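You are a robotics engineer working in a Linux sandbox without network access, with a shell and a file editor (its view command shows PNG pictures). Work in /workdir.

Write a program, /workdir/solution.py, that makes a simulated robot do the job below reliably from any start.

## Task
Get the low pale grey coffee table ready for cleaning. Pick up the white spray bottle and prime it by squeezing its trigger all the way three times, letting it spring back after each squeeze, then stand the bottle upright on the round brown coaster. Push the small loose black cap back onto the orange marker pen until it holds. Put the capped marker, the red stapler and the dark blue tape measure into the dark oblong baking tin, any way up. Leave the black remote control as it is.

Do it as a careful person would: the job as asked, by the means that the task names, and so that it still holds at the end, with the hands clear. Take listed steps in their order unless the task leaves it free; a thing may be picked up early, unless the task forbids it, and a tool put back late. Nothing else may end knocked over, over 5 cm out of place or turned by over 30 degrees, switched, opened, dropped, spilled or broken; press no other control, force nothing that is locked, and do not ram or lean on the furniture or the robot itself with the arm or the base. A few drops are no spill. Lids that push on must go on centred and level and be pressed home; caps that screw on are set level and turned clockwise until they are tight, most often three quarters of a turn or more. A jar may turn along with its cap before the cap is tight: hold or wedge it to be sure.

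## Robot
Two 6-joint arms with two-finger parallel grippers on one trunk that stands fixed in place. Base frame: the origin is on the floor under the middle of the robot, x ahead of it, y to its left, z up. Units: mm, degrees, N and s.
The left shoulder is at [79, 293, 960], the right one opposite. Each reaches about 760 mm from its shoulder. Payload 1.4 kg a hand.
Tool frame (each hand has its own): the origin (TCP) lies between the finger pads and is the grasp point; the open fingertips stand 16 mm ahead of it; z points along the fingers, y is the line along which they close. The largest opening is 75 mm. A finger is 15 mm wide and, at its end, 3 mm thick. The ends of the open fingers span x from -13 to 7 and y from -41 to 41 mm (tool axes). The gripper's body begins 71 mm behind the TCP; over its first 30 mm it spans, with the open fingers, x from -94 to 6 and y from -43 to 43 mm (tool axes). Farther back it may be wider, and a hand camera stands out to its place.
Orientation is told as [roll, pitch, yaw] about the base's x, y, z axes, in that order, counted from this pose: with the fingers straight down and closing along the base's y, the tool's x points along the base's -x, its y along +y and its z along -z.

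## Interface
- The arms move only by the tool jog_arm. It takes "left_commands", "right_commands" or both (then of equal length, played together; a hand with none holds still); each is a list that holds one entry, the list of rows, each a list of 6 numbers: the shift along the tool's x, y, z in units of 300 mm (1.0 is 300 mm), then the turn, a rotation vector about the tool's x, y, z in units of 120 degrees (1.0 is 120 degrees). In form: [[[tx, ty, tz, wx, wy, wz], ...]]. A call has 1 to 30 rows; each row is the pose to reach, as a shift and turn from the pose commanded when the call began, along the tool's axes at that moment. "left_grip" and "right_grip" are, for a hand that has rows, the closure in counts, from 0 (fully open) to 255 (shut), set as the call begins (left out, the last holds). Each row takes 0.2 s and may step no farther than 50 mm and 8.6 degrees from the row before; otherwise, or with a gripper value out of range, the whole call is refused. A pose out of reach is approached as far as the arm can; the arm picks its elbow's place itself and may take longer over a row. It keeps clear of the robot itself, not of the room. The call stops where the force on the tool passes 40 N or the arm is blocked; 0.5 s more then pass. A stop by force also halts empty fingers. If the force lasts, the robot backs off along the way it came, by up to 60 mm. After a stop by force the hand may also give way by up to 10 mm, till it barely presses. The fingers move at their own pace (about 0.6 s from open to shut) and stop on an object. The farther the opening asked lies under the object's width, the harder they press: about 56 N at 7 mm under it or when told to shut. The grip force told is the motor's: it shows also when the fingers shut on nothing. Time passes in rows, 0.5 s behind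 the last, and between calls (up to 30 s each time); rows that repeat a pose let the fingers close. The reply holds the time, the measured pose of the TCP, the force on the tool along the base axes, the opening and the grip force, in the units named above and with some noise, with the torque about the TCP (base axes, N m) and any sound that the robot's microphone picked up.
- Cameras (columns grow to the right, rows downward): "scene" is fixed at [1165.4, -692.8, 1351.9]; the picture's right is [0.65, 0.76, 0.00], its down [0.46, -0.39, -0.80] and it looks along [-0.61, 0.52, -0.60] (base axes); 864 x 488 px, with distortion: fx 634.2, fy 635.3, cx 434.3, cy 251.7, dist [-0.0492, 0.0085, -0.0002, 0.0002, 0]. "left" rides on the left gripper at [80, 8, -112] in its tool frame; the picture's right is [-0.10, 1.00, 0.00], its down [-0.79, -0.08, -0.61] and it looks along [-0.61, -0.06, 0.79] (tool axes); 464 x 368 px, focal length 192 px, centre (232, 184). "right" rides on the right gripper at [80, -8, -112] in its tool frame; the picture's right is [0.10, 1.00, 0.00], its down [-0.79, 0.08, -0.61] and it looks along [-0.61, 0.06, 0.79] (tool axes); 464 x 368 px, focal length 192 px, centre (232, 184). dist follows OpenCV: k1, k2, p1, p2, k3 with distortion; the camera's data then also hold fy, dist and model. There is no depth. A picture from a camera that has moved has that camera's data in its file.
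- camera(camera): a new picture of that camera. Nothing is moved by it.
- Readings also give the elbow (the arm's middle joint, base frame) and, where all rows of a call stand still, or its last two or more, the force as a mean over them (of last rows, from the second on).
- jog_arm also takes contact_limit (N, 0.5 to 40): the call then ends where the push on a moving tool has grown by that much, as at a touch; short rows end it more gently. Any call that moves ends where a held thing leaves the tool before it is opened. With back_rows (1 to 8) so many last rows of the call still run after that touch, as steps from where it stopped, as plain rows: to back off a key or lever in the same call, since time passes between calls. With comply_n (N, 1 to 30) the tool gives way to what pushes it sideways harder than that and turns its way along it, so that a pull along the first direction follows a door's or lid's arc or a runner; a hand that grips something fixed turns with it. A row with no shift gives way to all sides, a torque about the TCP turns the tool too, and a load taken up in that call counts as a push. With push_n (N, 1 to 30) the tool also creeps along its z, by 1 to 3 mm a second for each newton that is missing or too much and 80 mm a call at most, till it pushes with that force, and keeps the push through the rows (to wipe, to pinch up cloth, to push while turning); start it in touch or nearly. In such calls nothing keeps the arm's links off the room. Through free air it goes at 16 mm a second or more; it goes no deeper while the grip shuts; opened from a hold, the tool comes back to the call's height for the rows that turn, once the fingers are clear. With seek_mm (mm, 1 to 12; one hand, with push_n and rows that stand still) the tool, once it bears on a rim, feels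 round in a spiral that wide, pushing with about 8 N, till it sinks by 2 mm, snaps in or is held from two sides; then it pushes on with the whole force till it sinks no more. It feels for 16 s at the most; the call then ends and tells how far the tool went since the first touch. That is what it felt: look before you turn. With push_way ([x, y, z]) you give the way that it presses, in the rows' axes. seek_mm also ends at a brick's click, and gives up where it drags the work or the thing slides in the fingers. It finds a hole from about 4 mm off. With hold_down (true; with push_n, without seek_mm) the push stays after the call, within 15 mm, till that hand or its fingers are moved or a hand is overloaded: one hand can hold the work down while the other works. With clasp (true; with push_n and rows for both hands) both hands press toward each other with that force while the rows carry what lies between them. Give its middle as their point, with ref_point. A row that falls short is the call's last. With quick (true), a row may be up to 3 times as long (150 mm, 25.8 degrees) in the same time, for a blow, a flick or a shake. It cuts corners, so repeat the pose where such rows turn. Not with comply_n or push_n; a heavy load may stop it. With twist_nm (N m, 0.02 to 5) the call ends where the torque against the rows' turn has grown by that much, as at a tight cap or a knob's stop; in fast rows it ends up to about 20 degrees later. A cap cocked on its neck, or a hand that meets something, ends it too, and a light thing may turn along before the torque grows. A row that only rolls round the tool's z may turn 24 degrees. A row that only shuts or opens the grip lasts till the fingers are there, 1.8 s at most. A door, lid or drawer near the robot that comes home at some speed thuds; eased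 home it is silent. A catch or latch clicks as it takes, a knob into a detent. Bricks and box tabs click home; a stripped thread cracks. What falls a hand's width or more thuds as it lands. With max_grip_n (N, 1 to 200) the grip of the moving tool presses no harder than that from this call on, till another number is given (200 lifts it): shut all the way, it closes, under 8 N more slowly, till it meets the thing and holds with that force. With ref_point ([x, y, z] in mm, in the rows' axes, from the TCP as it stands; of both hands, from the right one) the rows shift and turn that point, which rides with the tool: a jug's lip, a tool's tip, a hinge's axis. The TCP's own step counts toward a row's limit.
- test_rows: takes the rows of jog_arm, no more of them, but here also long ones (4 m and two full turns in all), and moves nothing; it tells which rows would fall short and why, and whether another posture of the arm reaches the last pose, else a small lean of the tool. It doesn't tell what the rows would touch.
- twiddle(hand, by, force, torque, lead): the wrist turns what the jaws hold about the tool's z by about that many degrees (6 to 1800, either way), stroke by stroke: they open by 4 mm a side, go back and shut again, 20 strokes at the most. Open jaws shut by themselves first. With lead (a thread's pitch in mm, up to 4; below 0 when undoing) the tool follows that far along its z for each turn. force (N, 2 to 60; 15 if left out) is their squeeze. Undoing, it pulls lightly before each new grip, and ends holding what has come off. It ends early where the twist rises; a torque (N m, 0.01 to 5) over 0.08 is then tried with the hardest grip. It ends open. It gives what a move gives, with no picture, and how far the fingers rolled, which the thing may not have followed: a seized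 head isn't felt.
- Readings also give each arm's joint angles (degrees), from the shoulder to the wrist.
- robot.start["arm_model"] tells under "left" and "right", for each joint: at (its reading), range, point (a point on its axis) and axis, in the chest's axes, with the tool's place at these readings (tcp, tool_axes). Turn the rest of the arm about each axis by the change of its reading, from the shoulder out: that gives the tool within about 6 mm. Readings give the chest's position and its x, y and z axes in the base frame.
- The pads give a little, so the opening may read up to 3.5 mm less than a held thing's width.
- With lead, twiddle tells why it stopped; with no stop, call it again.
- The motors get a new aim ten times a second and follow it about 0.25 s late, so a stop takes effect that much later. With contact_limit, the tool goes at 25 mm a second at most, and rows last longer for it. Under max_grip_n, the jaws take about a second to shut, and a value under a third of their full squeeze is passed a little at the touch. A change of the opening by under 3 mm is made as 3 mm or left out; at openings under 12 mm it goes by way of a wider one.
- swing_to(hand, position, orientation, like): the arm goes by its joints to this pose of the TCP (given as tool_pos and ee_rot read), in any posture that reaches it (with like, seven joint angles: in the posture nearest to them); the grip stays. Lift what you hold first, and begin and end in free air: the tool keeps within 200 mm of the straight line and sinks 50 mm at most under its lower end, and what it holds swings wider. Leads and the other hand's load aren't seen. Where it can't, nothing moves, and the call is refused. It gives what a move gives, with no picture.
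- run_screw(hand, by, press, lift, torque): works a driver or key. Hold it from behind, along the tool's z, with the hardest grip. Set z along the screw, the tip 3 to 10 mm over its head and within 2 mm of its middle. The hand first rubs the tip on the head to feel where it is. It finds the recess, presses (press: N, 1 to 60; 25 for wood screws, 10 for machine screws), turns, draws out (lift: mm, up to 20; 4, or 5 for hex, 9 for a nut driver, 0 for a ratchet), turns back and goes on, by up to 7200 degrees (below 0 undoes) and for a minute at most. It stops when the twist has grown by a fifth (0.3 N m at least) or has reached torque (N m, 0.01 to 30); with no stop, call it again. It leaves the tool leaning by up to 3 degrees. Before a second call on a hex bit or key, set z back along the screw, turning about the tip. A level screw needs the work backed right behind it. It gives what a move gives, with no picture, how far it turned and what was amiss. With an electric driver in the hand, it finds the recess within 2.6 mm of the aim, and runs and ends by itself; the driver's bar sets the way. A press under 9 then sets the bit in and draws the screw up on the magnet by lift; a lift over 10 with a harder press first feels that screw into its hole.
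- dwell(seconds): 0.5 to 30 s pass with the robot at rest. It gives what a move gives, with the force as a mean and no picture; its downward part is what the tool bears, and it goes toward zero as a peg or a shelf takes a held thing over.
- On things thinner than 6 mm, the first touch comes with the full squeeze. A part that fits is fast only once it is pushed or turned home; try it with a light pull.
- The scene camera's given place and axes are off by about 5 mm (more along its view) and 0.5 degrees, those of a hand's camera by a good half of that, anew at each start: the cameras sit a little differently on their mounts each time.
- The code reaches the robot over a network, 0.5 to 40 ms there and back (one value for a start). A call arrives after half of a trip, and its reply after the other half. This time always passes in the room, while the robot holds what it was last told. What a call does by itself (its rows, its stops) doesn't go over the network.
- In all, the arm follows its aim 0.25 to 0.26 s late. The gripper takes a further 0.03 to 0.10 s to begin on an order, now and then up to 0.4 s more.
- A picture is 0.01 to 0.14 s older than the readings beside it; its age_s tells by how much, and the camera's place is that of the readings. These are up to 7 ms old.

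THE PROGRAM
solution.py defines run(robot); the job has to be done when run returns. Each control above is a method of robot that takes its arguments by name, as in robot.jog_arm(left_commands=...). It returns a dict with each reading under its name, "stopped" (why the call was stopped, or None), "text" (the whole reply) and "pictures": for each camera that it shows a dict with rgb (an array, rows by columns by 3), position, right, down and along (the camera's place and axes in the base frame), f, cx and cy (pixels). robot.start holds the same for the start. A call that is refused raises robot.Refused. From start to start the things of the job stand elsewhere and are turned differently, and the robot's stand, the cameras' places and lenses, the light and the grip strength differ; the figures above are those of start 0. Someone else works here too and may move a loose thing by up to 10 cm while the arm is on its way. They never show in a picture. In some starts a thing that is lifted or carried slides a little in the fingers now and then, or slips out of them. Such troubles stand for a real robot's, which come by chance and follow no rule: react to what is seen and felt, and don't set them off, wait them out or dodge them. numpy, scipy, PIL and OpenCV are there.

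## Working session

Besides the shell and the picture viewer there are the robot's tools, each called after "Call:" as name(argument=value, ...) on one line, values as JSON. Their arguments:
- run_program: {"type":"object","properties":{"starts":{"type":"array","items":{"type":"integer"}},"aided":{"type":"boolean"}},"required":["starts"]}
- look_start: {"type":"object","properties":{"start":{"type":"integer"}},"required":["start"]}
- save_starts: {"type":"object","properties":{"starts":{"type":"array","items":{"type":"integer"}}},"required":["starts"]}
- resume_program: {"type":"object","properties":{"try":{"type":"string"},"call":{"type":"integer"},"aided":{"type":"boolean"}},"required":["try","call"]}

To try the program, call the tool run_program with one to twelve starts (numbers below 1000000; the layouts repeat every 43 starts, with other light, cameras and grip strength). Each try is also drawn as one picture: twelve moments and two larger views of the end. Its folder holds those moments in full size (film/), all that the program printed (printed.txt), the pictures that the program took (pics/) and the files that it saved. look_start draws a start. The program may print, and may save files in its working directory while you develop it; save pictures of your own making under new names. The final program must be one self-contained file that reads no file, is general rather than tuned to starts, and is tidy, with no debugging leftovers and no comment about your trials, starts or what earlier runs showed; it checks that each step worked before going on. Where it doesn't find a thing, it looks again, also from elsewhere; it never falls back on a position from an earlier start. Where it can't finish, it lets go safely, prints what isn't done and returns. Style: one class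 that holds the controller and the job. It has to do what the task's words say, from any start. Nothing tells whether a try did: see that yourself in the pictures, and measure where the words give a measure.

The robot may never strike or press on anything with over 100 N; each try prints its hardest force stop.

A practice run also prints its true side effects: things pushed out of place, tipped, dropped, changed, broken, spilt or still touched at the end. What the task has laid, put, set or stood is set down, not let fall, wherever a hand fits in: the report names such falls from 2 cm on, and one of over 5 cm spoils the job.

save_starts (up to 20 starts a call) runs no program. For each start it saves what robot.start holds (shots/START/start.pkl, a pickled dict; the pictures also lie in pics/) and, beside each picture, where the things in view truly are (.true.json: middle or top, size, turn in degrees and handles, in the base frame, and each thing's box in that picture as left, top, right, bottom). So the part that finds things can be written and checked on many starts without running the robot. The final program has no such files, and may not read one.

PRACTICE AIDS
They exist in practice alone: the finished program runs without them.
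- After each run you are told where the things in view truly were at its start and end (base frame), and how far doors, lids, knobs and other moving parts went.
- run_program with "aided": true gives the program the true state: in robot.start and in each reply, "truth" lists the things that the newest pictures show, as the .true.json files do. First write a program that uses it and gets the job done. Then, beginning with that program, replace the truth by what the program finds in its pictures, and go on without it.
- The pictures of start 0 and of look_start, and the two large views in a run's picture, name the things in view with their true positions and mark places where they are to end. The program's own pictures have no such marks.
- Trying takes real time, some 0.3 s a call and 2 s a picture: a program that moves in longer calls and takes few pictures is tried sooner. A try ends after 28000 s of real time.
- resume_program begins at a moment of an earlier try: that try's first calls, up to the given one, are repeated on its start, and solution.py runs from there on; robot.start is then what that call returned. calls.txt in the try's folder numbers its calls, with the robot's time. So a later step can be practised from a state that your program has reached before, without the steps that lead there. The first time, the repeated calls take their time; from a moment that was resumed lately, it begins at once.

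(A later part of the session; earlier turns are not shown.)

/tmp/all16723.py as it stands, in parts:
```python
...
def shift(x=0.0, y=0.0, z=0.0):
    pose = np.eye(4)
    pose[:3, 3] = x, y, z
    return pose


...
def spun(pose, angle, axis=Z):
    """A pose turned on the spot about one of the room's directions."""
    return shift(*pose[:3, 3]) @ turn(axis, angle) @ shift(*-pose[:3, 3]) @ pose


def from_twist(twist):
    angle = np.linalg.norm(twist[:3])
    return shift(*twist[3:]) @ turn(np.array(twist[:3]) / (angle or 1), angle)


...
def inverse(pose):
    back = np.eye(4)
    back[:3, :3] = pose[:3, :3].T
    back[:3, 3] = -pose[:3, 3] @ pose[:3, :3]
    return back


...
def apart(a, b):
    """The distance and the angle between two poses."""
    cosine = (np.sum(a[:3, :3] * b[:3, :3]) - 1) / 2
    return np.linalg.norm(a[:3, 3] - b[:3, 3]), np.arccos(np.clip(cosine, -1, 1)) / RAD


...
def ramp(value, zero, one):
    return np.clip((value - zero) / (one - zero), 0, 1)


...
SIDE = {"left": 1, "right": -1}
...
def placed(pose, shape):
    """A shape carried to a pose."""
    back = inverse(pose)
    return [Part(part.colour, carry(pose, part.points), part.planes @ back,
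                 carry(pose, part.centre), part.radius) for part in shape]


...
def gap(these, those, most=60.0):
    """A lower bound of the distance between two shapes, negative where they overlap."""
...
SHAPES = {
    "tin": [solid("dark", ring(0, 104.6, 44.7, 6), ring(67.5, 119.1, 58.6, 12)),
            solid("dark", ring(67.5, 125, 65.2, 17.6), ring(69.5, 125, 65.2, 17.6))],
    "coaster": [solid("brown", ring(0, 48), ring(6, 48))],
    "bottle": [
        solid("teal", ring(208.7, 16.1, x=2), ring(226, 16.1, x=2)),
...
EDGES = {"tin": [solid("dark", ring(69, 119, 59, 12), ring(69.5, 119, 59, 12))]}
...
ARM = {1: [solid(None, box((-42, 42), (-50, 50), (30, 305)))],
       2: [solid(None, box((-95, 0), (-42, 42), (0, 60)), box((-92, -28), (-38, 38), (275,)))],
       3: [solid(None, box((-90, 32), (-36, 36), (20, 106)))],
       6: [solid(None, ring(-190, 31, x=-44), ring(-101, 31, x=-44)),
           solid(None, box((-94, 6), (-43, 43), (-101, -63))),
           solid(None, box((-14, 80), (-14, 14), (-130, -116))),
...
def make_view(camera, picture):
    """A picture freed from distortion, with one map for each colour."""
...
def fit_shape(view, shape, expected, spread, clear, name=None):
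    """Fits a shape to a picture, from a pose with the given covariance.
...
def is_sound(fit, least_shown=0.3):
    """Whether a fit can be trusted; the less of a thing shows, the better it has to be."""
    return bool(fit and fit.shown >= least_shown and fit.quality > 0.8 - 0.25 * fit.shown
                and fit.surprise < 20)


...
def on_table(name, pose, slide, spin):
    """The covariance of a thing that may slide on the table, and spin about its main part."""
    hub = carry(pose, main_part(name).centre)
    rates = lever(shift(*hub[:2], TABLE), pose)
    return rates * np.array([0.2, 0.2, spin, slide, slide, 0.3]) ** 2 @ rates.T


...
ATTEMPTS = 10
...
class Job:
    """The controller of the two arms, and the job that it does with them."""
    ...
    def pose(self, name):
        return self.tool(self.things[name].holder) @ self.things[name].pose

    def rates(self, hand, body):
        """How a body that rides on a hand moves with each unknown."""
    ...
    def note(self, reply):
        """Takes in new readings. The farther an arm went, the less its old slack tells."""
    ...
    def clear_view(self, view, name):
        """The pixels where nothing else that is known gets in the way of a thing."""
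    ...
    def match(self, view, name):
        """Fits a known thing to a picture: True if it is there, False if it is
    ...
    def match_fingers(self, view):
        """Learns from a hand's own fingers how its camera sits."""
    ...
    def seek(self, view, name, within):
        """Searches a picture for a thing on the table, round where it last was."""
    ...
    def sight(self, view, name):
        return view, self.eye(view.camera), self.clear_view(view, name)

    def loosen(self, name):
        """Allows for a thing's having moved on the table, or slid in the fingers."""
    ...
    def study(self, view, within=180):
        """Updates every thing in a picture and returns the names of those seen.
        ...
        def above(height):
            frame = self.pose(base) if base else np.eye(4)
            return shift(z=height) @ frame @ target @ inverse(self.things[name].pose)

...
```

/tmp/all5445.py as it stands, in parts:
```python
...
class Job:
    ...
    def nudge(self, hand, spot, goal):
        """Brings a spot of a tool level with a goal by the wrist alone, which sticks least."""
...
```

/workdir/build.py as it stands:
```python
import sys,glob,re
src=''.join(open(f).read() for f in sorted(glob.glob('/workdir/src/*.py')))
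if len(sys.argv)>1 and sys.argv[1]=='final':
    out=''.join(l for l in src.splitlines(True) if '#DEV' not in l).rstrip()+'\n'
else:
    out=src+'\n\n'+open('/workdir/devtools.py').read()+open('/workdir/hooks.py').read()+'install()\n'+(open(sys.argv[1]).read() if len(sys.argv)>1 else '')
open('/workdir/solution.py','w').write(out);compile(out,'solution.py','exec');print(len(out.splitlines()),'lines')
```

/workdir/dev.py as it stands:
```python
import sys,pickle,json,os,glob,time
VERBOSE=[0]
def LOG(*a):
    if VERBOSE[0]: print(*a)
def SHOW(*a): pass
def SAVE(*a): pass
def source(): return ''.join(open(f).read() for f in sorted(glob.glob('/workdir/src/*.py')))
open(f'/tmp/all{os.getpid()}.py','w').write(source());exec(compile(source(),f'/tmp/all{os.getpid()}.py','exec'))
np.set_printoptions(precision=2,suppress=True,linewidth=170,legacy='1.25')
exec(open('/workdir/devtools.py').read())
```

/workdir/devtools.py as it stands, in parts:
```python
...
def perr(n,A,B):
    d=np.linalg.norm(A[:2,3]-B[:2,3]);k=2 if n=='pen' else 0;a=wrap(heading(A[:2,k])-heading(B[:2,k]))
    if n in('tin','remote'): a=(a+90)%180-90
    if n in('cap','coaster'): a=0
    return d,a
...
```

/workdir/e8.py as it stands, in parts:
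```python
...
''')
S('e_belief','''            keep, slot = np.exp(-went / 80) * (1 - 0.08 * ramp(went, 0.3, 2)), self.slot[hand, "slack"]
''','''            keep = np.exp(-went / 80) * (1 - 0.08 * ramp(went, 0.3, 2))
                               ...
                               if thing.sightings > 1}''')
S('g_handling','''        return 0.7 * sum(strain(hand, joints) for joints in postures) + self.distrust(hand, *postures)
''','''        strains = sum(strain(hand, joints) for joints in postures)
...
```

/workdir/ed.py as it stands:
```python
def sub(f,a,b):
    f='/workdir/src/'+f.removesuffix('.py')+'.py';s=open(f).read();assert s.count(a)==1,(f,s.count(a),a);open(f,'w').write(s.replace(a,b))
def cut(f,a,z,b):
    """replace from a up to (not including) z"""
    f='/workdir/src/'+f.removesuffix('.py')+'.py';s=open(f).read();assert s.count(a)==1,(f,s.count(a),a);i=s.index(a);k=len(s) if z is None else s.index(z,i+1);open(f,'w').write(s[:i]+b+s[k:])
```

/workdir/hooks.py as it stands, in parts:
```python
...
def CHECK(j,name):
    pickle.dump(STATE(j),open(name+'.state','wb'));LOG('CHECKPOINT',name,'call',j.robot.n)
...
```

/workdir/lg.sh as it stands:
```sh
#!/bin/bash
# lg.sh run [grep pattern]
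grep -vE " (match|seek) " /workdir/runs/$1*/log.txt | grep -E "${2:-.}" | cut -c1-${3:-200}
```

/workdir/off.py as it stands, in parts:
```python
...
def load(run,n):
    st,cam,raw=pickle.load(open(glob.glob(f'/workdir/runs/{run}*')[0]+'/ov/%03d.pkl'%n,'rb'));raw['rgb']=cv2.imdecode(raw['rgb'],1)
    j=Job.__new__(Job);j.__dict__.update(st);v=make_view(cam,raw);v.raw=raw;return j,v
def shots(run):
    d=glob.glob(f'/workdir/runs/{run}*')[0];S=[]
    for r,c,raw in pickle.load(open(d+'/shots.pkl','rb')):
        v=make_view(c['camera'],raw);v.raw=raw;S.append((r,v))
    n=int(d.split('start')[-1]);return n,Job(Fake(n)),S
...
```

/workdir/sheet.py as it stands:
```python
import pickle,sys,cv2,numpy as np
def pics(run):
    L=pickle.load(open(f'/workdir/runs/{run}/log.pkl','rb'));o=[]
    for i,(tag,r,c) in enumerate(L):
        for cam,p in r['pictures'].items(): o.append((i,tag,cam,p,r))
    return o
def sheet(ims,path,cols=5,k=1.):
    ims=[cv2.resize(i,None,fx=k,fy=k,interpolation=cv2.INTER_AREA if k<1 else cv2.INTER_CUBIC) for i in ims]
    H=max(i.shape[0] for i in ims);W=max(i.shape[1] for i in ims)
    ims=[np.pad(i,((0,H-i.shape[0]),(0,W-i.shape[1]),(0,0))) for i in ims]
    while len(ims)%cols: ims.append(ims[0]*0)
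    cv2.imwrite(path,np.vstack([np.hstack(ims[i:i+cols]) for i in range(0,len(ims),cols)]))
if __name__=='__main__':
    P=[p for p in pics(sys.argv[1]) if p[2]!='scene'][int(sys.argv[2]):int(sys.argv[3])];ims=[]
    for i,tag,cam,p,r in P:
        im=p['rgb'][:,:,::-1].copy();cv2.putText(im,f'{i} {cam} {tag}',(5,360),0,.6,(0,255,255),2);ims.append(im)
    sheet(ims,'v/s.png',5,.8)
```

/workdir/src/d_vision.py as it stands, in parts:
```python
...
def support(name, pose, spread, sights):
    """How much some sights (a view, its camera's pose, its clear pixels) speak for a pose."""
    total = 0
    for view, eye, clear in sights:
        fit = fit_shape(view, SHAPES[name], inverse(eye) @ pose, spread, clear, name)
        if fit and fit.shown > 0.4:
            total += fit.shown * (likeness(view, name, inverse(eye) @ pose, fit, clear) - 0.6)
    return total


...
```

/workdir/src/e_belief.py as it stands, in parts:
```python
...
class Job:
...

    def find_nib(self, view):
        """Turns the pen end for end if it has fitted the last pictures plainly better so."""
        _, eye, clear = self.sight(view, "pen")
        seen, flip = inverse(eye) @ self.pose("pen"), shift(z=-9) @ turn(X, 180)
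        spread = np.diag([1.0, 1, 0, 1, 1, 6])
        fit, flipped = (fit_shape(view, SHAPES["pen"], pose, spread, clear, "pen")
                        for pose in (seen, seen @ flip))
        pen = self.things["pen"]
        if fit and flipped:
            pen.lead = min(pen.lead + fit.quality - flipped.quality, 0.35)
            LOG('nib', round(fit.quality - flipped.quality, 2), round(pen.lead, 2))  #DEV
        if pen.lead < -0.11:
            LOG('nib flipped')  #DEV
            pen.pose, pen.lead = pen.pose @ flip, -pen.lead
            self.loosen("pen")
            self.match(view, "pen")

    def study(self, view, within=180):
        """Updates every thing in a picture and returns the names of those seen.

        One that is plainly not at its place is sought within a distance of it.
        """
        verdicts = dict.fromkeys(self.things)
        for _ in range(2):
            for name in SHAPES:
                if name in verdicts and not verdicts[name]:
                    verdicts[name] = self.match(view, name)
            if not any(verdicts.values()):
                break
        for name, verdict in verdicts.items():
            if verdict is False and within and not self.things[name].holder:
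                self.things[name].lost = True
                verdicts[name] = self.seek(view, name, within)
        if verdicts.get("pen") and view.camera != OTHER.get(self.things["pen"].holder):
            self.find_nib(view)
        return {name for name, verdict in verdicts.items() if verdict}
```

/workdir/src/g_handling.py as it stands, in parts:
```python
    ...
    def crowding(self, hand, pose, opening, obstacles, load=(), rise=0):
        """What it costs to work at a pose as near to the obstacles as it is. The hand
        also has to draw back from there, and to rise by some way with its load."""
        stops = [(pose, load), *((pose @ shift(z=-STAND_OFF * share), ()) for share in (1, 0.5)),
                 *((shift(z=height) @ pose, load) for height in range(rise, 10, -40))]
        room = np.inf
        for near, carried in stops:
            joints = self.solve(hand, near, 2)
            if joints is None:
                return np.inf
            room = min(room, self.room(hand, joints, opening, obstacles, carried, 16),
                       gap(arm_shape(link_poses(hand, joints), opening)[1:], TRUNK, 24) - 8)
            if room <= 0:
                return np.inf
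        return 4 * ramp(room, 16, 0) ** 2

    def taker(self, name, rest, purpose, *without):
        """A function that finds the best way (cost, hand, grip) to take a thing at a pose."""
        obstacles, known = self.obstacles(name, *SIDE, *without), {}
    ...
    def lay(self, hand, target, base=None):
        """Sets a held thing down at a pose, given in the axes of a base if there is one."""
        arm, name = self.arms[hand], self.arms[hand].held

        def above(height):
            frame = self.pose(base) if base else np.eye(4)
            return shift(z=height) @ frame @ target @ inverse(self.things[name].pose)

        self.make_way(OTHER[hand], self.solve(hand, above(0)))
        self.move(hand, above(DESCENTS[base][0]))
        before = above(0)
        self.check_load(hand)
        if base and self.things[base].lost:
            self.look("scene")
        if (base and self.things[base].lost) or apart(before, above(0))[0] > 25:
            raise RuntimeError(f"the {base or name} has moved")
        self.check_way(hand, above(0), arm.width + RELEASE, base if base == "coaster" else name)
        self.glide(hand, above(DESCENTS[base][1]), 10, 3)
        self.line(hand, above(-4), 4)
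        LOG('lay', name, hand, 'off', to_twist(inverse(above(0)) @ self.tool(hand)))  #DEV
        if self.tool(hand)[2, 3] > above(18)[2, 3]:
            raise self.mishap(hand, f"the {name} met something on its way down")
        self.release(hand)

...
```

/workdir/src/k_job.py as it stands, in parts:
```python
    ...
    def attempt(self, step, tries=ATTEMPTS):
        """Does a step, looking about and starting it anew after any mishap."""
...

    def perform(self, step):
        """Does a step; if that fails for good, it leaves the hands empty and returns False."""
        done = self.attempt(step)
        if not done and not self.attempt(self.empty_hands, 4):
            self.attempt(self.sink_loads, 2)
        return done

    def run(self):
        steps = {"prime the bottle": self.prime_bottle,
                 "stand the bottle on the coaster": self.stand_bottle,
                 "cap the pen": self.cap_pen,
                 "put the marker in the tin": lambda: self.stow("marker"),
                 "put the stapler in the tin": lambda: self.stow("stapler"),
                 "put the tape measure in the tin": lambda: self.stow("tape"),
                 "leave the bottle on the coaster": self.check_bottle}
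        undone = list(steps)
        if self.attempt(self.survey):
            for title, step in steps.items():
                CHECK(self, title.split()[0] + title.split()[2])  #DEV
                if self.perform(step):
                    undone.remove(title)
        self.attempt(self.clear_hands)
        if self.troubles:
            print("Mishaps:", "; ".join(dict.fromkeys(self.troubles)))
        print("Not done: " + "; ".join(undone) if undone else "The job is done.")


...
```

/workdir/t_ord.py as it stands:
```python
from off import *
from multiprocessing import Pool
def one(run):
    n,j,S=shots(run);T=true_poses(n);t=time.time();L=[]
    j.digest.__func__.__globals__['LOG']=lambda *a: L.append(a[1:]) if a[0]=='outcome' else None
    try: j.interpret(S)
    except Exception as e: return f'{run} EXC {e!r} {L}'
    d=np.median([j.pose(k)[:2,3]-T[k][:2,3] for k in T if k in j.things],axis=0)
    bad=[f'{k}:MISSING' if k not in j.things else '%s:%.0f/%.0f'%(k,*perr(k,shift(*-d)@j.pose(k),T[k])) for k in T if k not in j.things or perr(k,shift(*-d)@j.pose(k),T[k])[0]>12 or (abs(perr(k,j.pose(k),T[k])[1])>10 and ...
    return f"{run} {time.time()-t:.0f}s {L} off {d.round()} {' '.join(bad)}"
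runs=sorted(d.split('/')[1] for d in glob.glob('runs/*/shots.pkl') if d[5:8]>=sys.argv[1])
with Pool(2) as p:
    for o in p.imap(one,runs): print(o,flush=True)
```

```bash
cd /workdir && rm /tmp/tin.pkl; for n in 46 48 63 54; do echo "== $n"; ./lg.sh 038_start$n "TROUBLE|CHECK|ready|relay|take|lay|STOP|pivot|line up|would" 190 | grep -v "ready"; done | cut -c1-190
```

```text
== 46
  36.7 CHECKPOINT primebottle call 41
  71.2 take bottle left off [ 0.46 -0.15  0.11  0.06 -1.85 -1.86] grip [  -0. -170.   -0.    0.    0.  254.]
 116.0 CHECKPOINT standbottle call 100
 122.8 pivot bottle 0 (356.7203970886765, 90.00000000000003)
 128.0 lay bottle left off [ 0.46 -0.53  0.28 -1.64 -2.45 -1.13]
 133.0 TROUBLE the bottle isn't on the middle of the coaster [('stand_bottle', 1982)]
 142.4 take bottle left off [ 0.03 -0.09  0.01 -0.96  0.72 -0.67] grip [  0. 180.   0.   0.   0. 254.]
 145.8 STOP stopped in row 9 (left hand): the held thing left the tool; the commanded pose is now the measured one []
 145.8 TROUBLE the bottle slipped from the fingers [('stand_bottle', 1973), ('fetch', 1837), ('take', 1719), ('glide', 1203), ('line', 1197), ('drive', 1184), ('send', 1162), ('check_holds',
 149.9 CHECKPOINT cappen call 140
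 175.0 take pen left off [-0.01 -0.29 -0.23  0.53  0.13 -0.49] grip [-147.    0. -103.  -12.    0.  -10.]
 178.4 relay pen 4.01
 192.5 lay pen left off [-0.51  0.57  0.14  0.35 -1.15 -0.64]
 211.6 take cap left off [-0.08 -0.13  0.11 -0.74 -0.4  -0.18] grip [ 33. 124. -16.  -6.   4.  15.]
 215.0 relay cap 0.96
 225.2 lay cap left off [-0.16 -0.71  0.05 -1.17  1.19  3.29]
 245.1 TROUBLE the pen has been moved [('cap_pen', 2225), ('fetch_pen_and_cap', 2022), ('fetch', 1837), ('take', 1718), ('grasp', 1697), ('confirm', 1659)]
 254.2 take pen right off [ 0.09 -0.29  0.25 -0.55  0.55 -0.48] grip [-156.    0.  -90.  -12.    0.  -35.]
 275.9 take cap left off [-0.07  0.11  0.09  0.63 -0.78 -0.59] grip [ 39. 146. -10.   0.   0.  10.]
 293.2 CHECKPOINT faced call 257
 293.2 line up True 4.5 60.2
 296.6 line up True 0.7 37.7
 298.6 line up True 1.9 25.5
 300.2 line up True 1.1 24.9
 327.2 CHECKPOINT putmarker call 296
 354.8 lay marker right off [ 0.25 -0.24 -0.28 -0.9  -0.36  2.55]
 359.3 CHECKPOINT putstapler call 315
 384.2 take stapler left off [ 0.32  0.11 -0.01  0.64 -2.04 -0.32] grip [  5. 161.  56.  -1.  -4.  52.]
 388.4 relay stapler inf
 405.4 lay stapler left off [-0.7   0.08  0.16  0.54  2.45  1.98]
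 428.3 take stapler right off [-0.07  0.25  0.23  4.88  2.13 -0.34] grip [-166.    0.   70.   31.   -0.   47.]
 443.9 TROUBLE a pose is out of reach [('<lambda>', 2383), ('stow', 2311), ('lay', 1745), ('line', 1196)]
 446.1 relay stapler 6.94
 464.4 lay stapler right off [-0.03 -0.04 -0.09  1.81 -0.06  1.41]
 480.6 take stapler right off [-0.04 -0.12 -0.11 -0.3  -0.55 -0.4 ] grip [179.  -0.  16.   0.   0.  44.]
 499.7 lay stapler right off [ 0.64  0.09 -0.13  1.38 -2.25 -1.64]
 504.2 CHECKPOINT puttape call 425
 518.5 take tape right off [-0.09  0.   -0.21 -0.64 -1.67 -0.16] grip [  0. 150.   0.   0.   0.  55.]
 529.2 pivot tape 0 (78.36010386447181, 89.99999999999999)
 534.5 lay tape right off [-0.08 -0.18  0.06 -1.21  2.8   1.36]
 539.0 CHECKPOINT leavebottle call 456
== 48
  35.0 CHECKPOINT primebottle call 41
  67.2 take bottle left off [ 0.03  0.22 -0.18  0.39 -1.69  0.3 ] grip [  0. 134.   0.   0.   0. 254.]
 110.4 CHECKPOINT standbottle call 89
 122.1 lay bottle left off [-0.03 -0.42  0.25 -5.2  -0.11  1.24]
 128.1 CHECKPOINT cappen call 107
 155.6 take pen right off [ 0.24  0.57 -0.26  3.33 -1.07  0.36] grip [  0.  70.   0. -12.   0. -10.]
 158.8 relay pen 5.63
 168.9 lay pen right off [ 0.12  0.33 -0.12 -0.74  1.03 -0.53]
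 194.6 take stapler right off [ 0.16  0.    0.23  0.26  0.   -0.59] grip [179.  -0.  16.   0.   0.  44.]
 207.6 lay stapler right off [ 0.48  0.28  0.1   1.94  1.08 -1.16]
 230.5 take pen left off [ 0.03 -0.1  -0.12 -0.76  0.23  0.86] grip [  0.  60.   0. -12.   0. -35.]
 245.4 TROUBLE the hand has no room [('cap_pen', 2225), ('fetch_pen_and_cap', 2022), ('fetch', 1837), ('take', 1718), ('grasp', 1698), ('check_way', 1666)]
 262.3 take cap right off [-0.07 -0.14 -0.22  0.47 -0.26  0.15] grip [-100.  100.   43.    0.    0.   10.]
 286.0 CHECKPOINT faced call 238
 286.0 line up False 0.5 65.4
 288.8 line up True 2.1 41.0
 290.6 line up True 2.7 24.1
 292.6 line up True 2.5 25.5
 294.3 line up True 3.3 20.9
 296.0 line up True 2.4 24.4
 297.8 line up True 0.4 22.3
 327.0 CHECKPOINT putmarker call 291
 345.3 lay marker left off [-0.25 -0.58 -0.11 -2.91  3.9   0.23]
 349.7 CHECKPOINT putstapler call 306
 367.9 take stapler right off [ 0.08  0.1   0.03 -0.25 -0.36  1.09] grip [-174.    0.   47.    0.    0.   44.]
 386.7 lay stapler right off [-0.06 -0.47 -0.38 -5.17 -2.24  0.88]
 391.1 CHECKPOINT puttape call 339
 409.3 take tape left off [ 0.24  0.18 -0.17  0.16 -0.83 -0.68] grip [  0. 160.   0. -14.   0.  44.]
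 418.2 pivot tape 0 (65.61825612985663, 89.99999999999997)
 424.3 lay tape left off [-0.06  0.04 -0.03 -0.68 -1.9   0.45]
 429.3 CHECKPOINT leavebottle call 373
== 63
  34.1 CHECKPOINT primebottle call 41
  67.3 take bottle right off [ 0.07 -0.05  0.06 -1.79 -1.24 -0.22] grip [  0. 128.   0.   0.   0. 254.]
  90.0 left hand would fall short: row 5, 6, 7 (row 5: the arm would meet the other arm; short by 4.0 mm and 0.0 degrees; no clear posture reaches the last pose from here; it does with the t
  90.0 TROUBLE the arm can't follow its path [('prime_bottle', 1957), ('squeeze', 1926), ('glide', 1203), ('line', 1197), ('drive', 1184), ('send', 1153)]
 135.3 CHECKPOINT standbottle call 111
 149.6 lay bottle right off [ 0.16 -0.25  0.07 -1.74 -0.8   0.74]
 154.8 CHECKPOINT cappen call 129
 172.7 take pen right off [ 0.01 -0.16  0.13 -0.01  0.78  0.01] grip [  0.  70.   0. -12.   0. -10.]
 175.8 relay pen 2.93
 184.9 lay pen right off [ 0.38  0.57  0.06 -0.42 -0.05 -0.09]
 206.4 take pen left off [ 0.13  0.   -0.24 -0.69 -2.31 -1.35] grip [-127.    0. -127.  -11.    0.  -35.]
 227.8 take cap right off [ 0.32  0.01 -0.15  0.32 -2.    0.7 ] grip [-99. 129.  18.   0.   0.  10.]
 252.9 CHECKPOINT faced call 208
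 252.9 line up True 4.0 65.7
 256.2 line up True 3.8 35.5
 257.9 line up True 2.1 24.8
 259.4 line up True 0.9 23.7
 288.8 CHECKPOINT putmarker call 248
 288.8 relay marker 2.92
 313.5 lay marker left off [-0.5   0.71  0.19  0.84  0.02 -0.57]
 336.9 take marker right off [-0.04 -0.39  0.17 -1.67  0.6  -0.53] grip [-127.    0. -127.  -11.    0.    0.]
 350.7 lay marker right off [ 0.24  0.83  0.25  0.37 -1.42 -1.9 ]
 355.2 CHECKPOINT putstapler call 294
 369.4 take stapler right off [-0.34 -0.09  0.01 -0.32  0.27 -0.3 ] grip [-180.    0.    0.    0.    0.   44.]
 385.3 lay stapler right off [ 0.12  0.32 -0.02 -1.21 -1.11 -1.14]
 389.7 CHECKPOINT puttape call 326
 399.8 take tape right off [-0.14 -0.05 -0.18 -0.73  1.13 -0.13] grip [  0. 170.   0.  14.   0.  44.]
 408.9 pivot tape 0 (63.997321966156896, 89.99999999999999)
 413.9 lay tape right off [-0.45  0.31  0.02  0.35 -1.2  -1.39]
 418.4 CHECKPOINT leavebottle call 354
== 54
  35.6 CHECKPOINT primebottle call 41
  78.0 take bottle right off [-0.05  0.11  0.26  0.23  1.2   1.35] grip [  0. 134.   0. -14.   0. 256.]
 121.3 CHECKPOINT standbottle call 92
 133.8 lay bottle right off [ 0.01 -0.11  0.32  0.61  0.69  1.25]
 139.4 CHECKPOINT cappen call 111
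 157.7 take pen right off [ 0.15 -0.18 -0.05 -2.47  1.03 -0.36] grip [  0.  90.   0. -11.   0. -10.]
 160.7 relay pen 7.3
 169.8 lay pen right off [ 0.5   0.19 -0.26 -0.54 -0.13  0.25]
 192.5 take pen left off [ 0.05  0.45 -0.35  1.13 -0.45 -0.08] grip [  0.  51.   0. -12.   0. -46.]
 195.9 pivot pen 0 (66.04534002585007, 90.0)
 217.0 take cap right off [-0.08 -0.09  0.27  0.12  0.09  1.07] grip [-126.   96.   34.    0.    0.   10.]
 234.9 CHECKPOINT faced call 197
 234.9 line up False 5.4 61.5
 237.5 line up False 2.7 39.6
 239.3 line up False 2.9 39.8
 239.3 TROUBLE the pen doesn't show in front of the cap [('cap_pen', 2229), ('line_up', 2141)]
 252.4 CHECKPOINT faced call 223
 252.4 line up True 5.1 60.1
 255.3 line up True 2.2 36.7
 257.2 line up True 0.9 25.8
 272.3 line up True 20.2 32.0
 274.8 line up True 1.9 36.0
 276.8 line up True 1.6 26.9
 291.5 line up True 17.3 34.2
 294.0 line up True 3.0 35.9
 296.0 line up True 1.3 27.8
 322.3 CHECKPOINT putmarker call 304
 322.3 relay marker 3.68
 346.9 lay marker left off [-0.02 -0.38  0.15 -0.2   1.32  1.12]
 360.0 take marker left off [ 0.21  0.23 -0.2   2.79 -1.35 -0.06] grip [  0.  80.   0. -12.   0.   0.]
 378.0 lay marker left off [ 0.21 -0.16 -0.03 -0.95 -2.38  0.96]
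 382.4 CHECKPOINT putstapler call 349
 398.7 take stapler right off [ 0.05 -0.14  0.01 -0.59 -0.05 -0.58] grip [  -0. -170.   -0.    0.    0.   44.]
 402.1 STOP stopped in row 7 (right hand): the held thing left the tool; the commanded pose is now the measured one []
 402.1 TROUBLE the stapler slipped from the fingers [('<lambda>', 2383), ('stow', 2307), ('fetch', 1837), ('take', 1719), ('glide', 1203), ('line', 1197), ('drive', 1184), ('send', 1162), ('
 420.6 take stapler right off [-0.08  0.15 -0.07 -1.54  0.34  0.13] grip [  -0. -170.   -0.    0.    0.   44.]
 433.6 lay stapler right off [ 0.7   0.85  0.2   1.38  1.54 -7.89]
 438.0 CHECKPOINT puttape call 404
 454.6 take tape left off [ 0.07 -0.03  0.1  -0.8   0.2   0.42] grip [  0. 180.   0.   0.   0.  44.]
 463.0 pivot tape 0 (62.054798888685106, 89.99999999999999)
 468.1 lay tape left off [ 0.26  0.71 -0.23 -1.32  2.33 -3.84]
 472.4 CHECKPOINT leavebottle call 434
```

```bash
cd /workdir && cat > e9.py <<'E'
from ed import *
sub('e_belief','''            if verdict is False and within and not self.things[name].holder:
                self.things[name].lost = True
                verdicts[name] = self.seek(view, name, within)
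''','''            if verdict is False and within and not self.things[name].holder:
                verdicts[name] = self.recover(view, name, within)
''')
sub('e_belief','''    def find_nib(self, view):''','''    def recover(self, view, name, within):
        """Looks round the place of a thing that isn't there; returns whether it was found."""
        # The tin seldom shows whole, as a search needs it; a looser fit follows a nudge.
        if name == "tin" and not self.things[name].lost:
            self.loosen(name)
            if self.match(view, name):
                return True
        self.things[name].lost = True
        return self.seek(view, name, within)

    def find_nib(self, view):''')
sub('g_handling','''            if room <= 0:
                return np.inf
        return 4 * ramp(room, 16, 0) ** 2
''','''            if room <= 0:
                return np.inf
        tin = placed(self.pose("tin"), SHAPES["tin"]) if "tin" in self.things else []
        camera_in_tin = gap(placed(pose, ARM[6][3:]), tin, 5) < 5
        return 4 * ramp(room, 16, 0) ** 2 + 6 * camera_in_tin
''')
sub('g_handling','''        if (base and self.things[base].lost) or apart(before, above(0))[0] > 25:
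            raise RuntimeError(f"the {base or name} has moved")
''','''        # A base that is found in its place time after time merely doesn't show from here.
        moved = f"the {base or name} has moved"
        missing = base and self.things[base].lost and self.troubles.count(moved) < 4
        if missing or apart(before, above(0))[0] > 25:
            raise RuntimeError(moved)
''')
cut('k_job','''        undone = list(steps)''','''        self.attempt(self.clear_hands)
        if self.troubles''','''        undone = list(steps)
        if self.attempt(self.survey):
            for tries in (ATTEMPTS, ATTEMPTS // 2):
                for title in list(undone):
                    CHECK(self, title.split()[0] + title.split()[2])  #DEV
                    if self.perform(steps[title], tries):
                        undone.remove(title)
''')
sub('k_job','''    def perform(self, step):''','''    def perform(self, step, tries):''')
sub('k_job','''        done = self.attempt(step)
''','''        done = self.attempt(step, tries)
''')
E
python e9.py; sed -n '/def check_bottle/,$p' src/k_job.py; cat > t_x.py <<'E'
from off import *
VERBOSE[0]=1
for pic in (96,100,101):
    j,v=load('038_start57',pic);j.things['tin'].lost=False;P=j.pose('tin');print('--',pic)
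    j.study(v);print(perr('tin',P,j.pose('tin')),j.things['tin'].lost)
E
timeout 100 python t_x.py | grep -E "tin|--|True|False"
```

```text
    def check_bottle(self):
        """Makes sure that the bottle still stands on the coaster."""
        self.clear_hands()
        self.look("scene")
        self.stand_bottle(ON_COASTER)

    def perform(self, step, tries):
        """Does a step; if that fails for good, it leaves the hands empty and returns False."""
        done = self.attempt(step, tries)
        if not done and not self.attempt(self.empty_hands, 4):
            self.attempt(self.sink_loads, 2)
        return done

    def run(self):
        steps = {"prime the bottle": self.prime_bottle,
                 "stand the bottle on the coaster": self.stand_bottle,
                 "cap the pen": self.cap_pen,
                 "put the marker in the tin": lambda: self.stow("marker"),
                 "put the stapler in the tin": lambda: self.stow("stapler"),
                 "put the tape measure in the tin": lambda: self.stow("tape"),
                 "leave the bottle on the coaster": self.check_bottle}
        undone = list(steps)
        if self.attempt(self.survey):
            for tries in (ATTEMPTS, ATTEMPTS // 2):
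                for title in list(undone):
                    CHECK(self, title.split()[0] + title.split()[2])  #DEV
                    if self.perform(steps[title], tries):
                        undone.remove(title)
        self.attempt(self.clear_hands)
        if self.troubles:
            print("Mishaps:", "; ".join(dict.fromkeys(self.troubles)))
        print("Not done: " + "; ".join(undone) if undone else "The job is done.")


def run(robot):
    Job(robot).run()
-- 96
match scene tin (0.09, 1.0, 0.0)
match scene tin (0.09, 1.0, 0.0)
match scene tin (0.41, 1.0, 4.2)
seek scene tin 0.53 (array([389., -54., 452.]), -1)
(0.06232217062723356, -0.012466681019986936) True
-- 100
match scene tin (0.15, 0.7, 0.0)
match scene tin (0.14, 0.7, 0.0)
match scene tin (0.76, 0.7, 2.0)
(12.792499406014892, 2.318874037525518) False
-- 101
match left tin (0.05, 0.48, 0.5)
match left tin (0.01, 0.46, 0.0)
match left tin None
seek left tin 0 None
(0.044217964801263616, -0.0044301244143696294) True
```

```bash
cd /workdir && cat > t_tin.py <<'E'
from off import *
from multiprocessing import Pool
def one(d):
    j=Job.__new__(Job);j.__dict__.update(pickle.load(open(d+'/primebottle.state','rb')));out=[];rng=np.random.default_rng(1)
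    for r,c,raw in pickle.load(open(d+'/shots.pkl','rb')):
        v=make_view(c['camera'],raw);j.note(r)
        if v.camera in SIDE: j.match_fingers(v)
        j.study(v,0);_,eye,clear=j.sight(v,'tin');T=j.pose('tin');back=inverse(eye)
        f=fit_shape(v,SHAPES['tin'],back@T,np.diag([1,1,1,16,16,16.]),clear,'tin')
        if not f or f.shown<0.5: continue
        T=T@from_twist(f.twist)
        for dist in (0,12,12,25):
            a=rng.uniform(0,7);P=shift(dist*np.cos(a),dist*np.sin(a))@spun(T,rng.normal()*dist/5);row=[v.camera=='scene',dist]
            for sh in (SHAPES['tin'],EDGES['tin']):
                g=fit_shape(v,sh,back@P,on_table('tin',P,10,5)+np.diag([.1,.1,.1,1,1,1]),clear,'tin')
                e=perr('tin',P@from_twist(g.twist),T)[0] if g else 99
                row+=[is_sound(g),e<7,g.quality if g else 0]
            out.append(row)
    return out
ds=[d[:-18] for d in sorted(glob.glob('runs/03[568]*/primebottle.state'))]
with Pool(2) as p: A=np.array(sum(p.map(one,ds),[]),float)
best=np.where((A[:,4]>=A[:,7])[:,None],A[:,2:5],A[:,5:8])
for sc in (1,0):
  for dist in (0,12,25):
    m=(A[:,0]==sc)&(A[:,1]==dist)
    print('scene' if sc else 'hand',dist,m.sum(),[(int((B[m,0]*B[m,1]).sum()),int((B[m,0]*(1-B[m,1])).sum())) for B in (A[:,2:5],A[:,5:8],best)])
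E
OMP_NUM_THREADS=1 timeout 200 python t_tin.py
```

```text
scene 0 28 [(25, 1), (28, 0), (28, 0)]
scene 12 56 [(49, 1), (51, 3), (55, 0)]
scene 25 28 [(19, 7), (23, 2), (25, 2)]
hand 0 203 [(167, 10), (164, 11), (179, 8)]
hand 12 406 [(329, 33), (291, 39), (342, 33)]
hand 25 203 [(138, 38), (130, 35), (147, 36)]
```

```bash
cd /workdir && cat > e10.py <<'E'
from ed import *
sub('e_belief','''        fit = fit_shape(view, SHAPES[name], inverse(eye) @ pose,
                        rates @ self.spread @ rates.T, self.clear_view(view, name), name)
''','''        spread, clear = rates @ self.spread @ rates.T, self.clear_view(view, name)
        fits = [fit_shape(view, shapes[name], inverse(eye) @ pose, spread, clear, name)
                for shapes in (SHAPES, EDGES) if name in shapes]
        fit = max(filter(None, fits), key=lambda fit: fit.quality, default=None)
''')
E
python e10.py; timeout 100 python t_x.py | grep -E "tin|--|True|False"; OMP_NUM_THREADS=1 timeout 450 python t_ord.py 031 2>&1 | cut -c1-130 | head -26
```

```text
-- 96
match scene tin (0.09, 1.0, 0.0)
match scene tin (0.09, 1.0, 0.0)
match scene tin (0.77, 1.0, 2.2)
(13.624998717688198, 2.16312668151366) False
-- 100
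match scene tin (0.15, 0.7, 0.0)
match scene tin (0.14, 0.7, 0.0)
match scene tin (0.9, 0.71, 2.1)
(13.213222749178229, 2.375722784425278) False
-- 101
match left tin (0.05, 0.48, 0.5)
match left tin (0.01, 0.46, 0.0)
match left tin None
seek left tin 0 None
(0.044217964801263616, -0.0044301244143696294) True
031_start0 9s [(60, 8)] off [-3.  5.] 
031_start19 11s [(58, 8)] off [5. 1.] 
031_start21 20s [(33, 7), (58, 8)] off [21. 10.] 
031_start22 10s [(58, 8)] off [-2. -1.] 
031_start23 11s [(57, 8)] off [-5. -6.] 
031_start24 10s [(58, 8)] off [-2. -0.] 
031_start3 51s [(54, 8), (56, 8), (55, 8), (56, 8), (53, 8)] off [-5. -2.] 
031_start5 10s [(59, 8)] off [ 2. -6.] 
035_start20 19s [(52, 7), (57, 8)] off [-5.  7.] 
035_start25 10s [(64, 8)] off [ 4. -0.] 
035_start26 47s [(56, 8), (55, 8), (54, 8), (55, 8), (54, 8)] off [2. 1.] 
035_start27 11s [(62, 8)] off [-8. -1.] 
035_start28 47s [(54, 8), (47, 7), (47, 7), (47, 7), (47, 7)] off [-1.  1.] 
035_start29 10s [(57, 8)] off [ 23. -20.] 
035_start7 10s [(59, 8)] off [-4. -1.] 
035_start8 10s [(63, 8)] off [1. 1.] 
036_start43 10s [(61, 8)] off [-3.  9.] 
036_start44 10s [(61, 8)] off [ 1. -9.] 
036_start45 10s [(59, 8)] off [-5. -2.] 
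036_start47 10s [(63, 8)] off [11.  9.] 
036_start49 10s [(60, 8)] off [2. 2.] 
036_start52 10s [(63, 8)] off [11. -0.] 
036_start53 10s [(61, 8)] off [-5.  1.] 
036_start54 9s [(59, 8)] off [ 6. -2.] 
036_start55 10s [(61, 8)] off [-5. -9.] 
036_start56 10s [(58, 8)] off [-5. -3.] 
```

```bash
cd /workdir && python build.py && cp -r src src_039
```

```text
2484 lines
```

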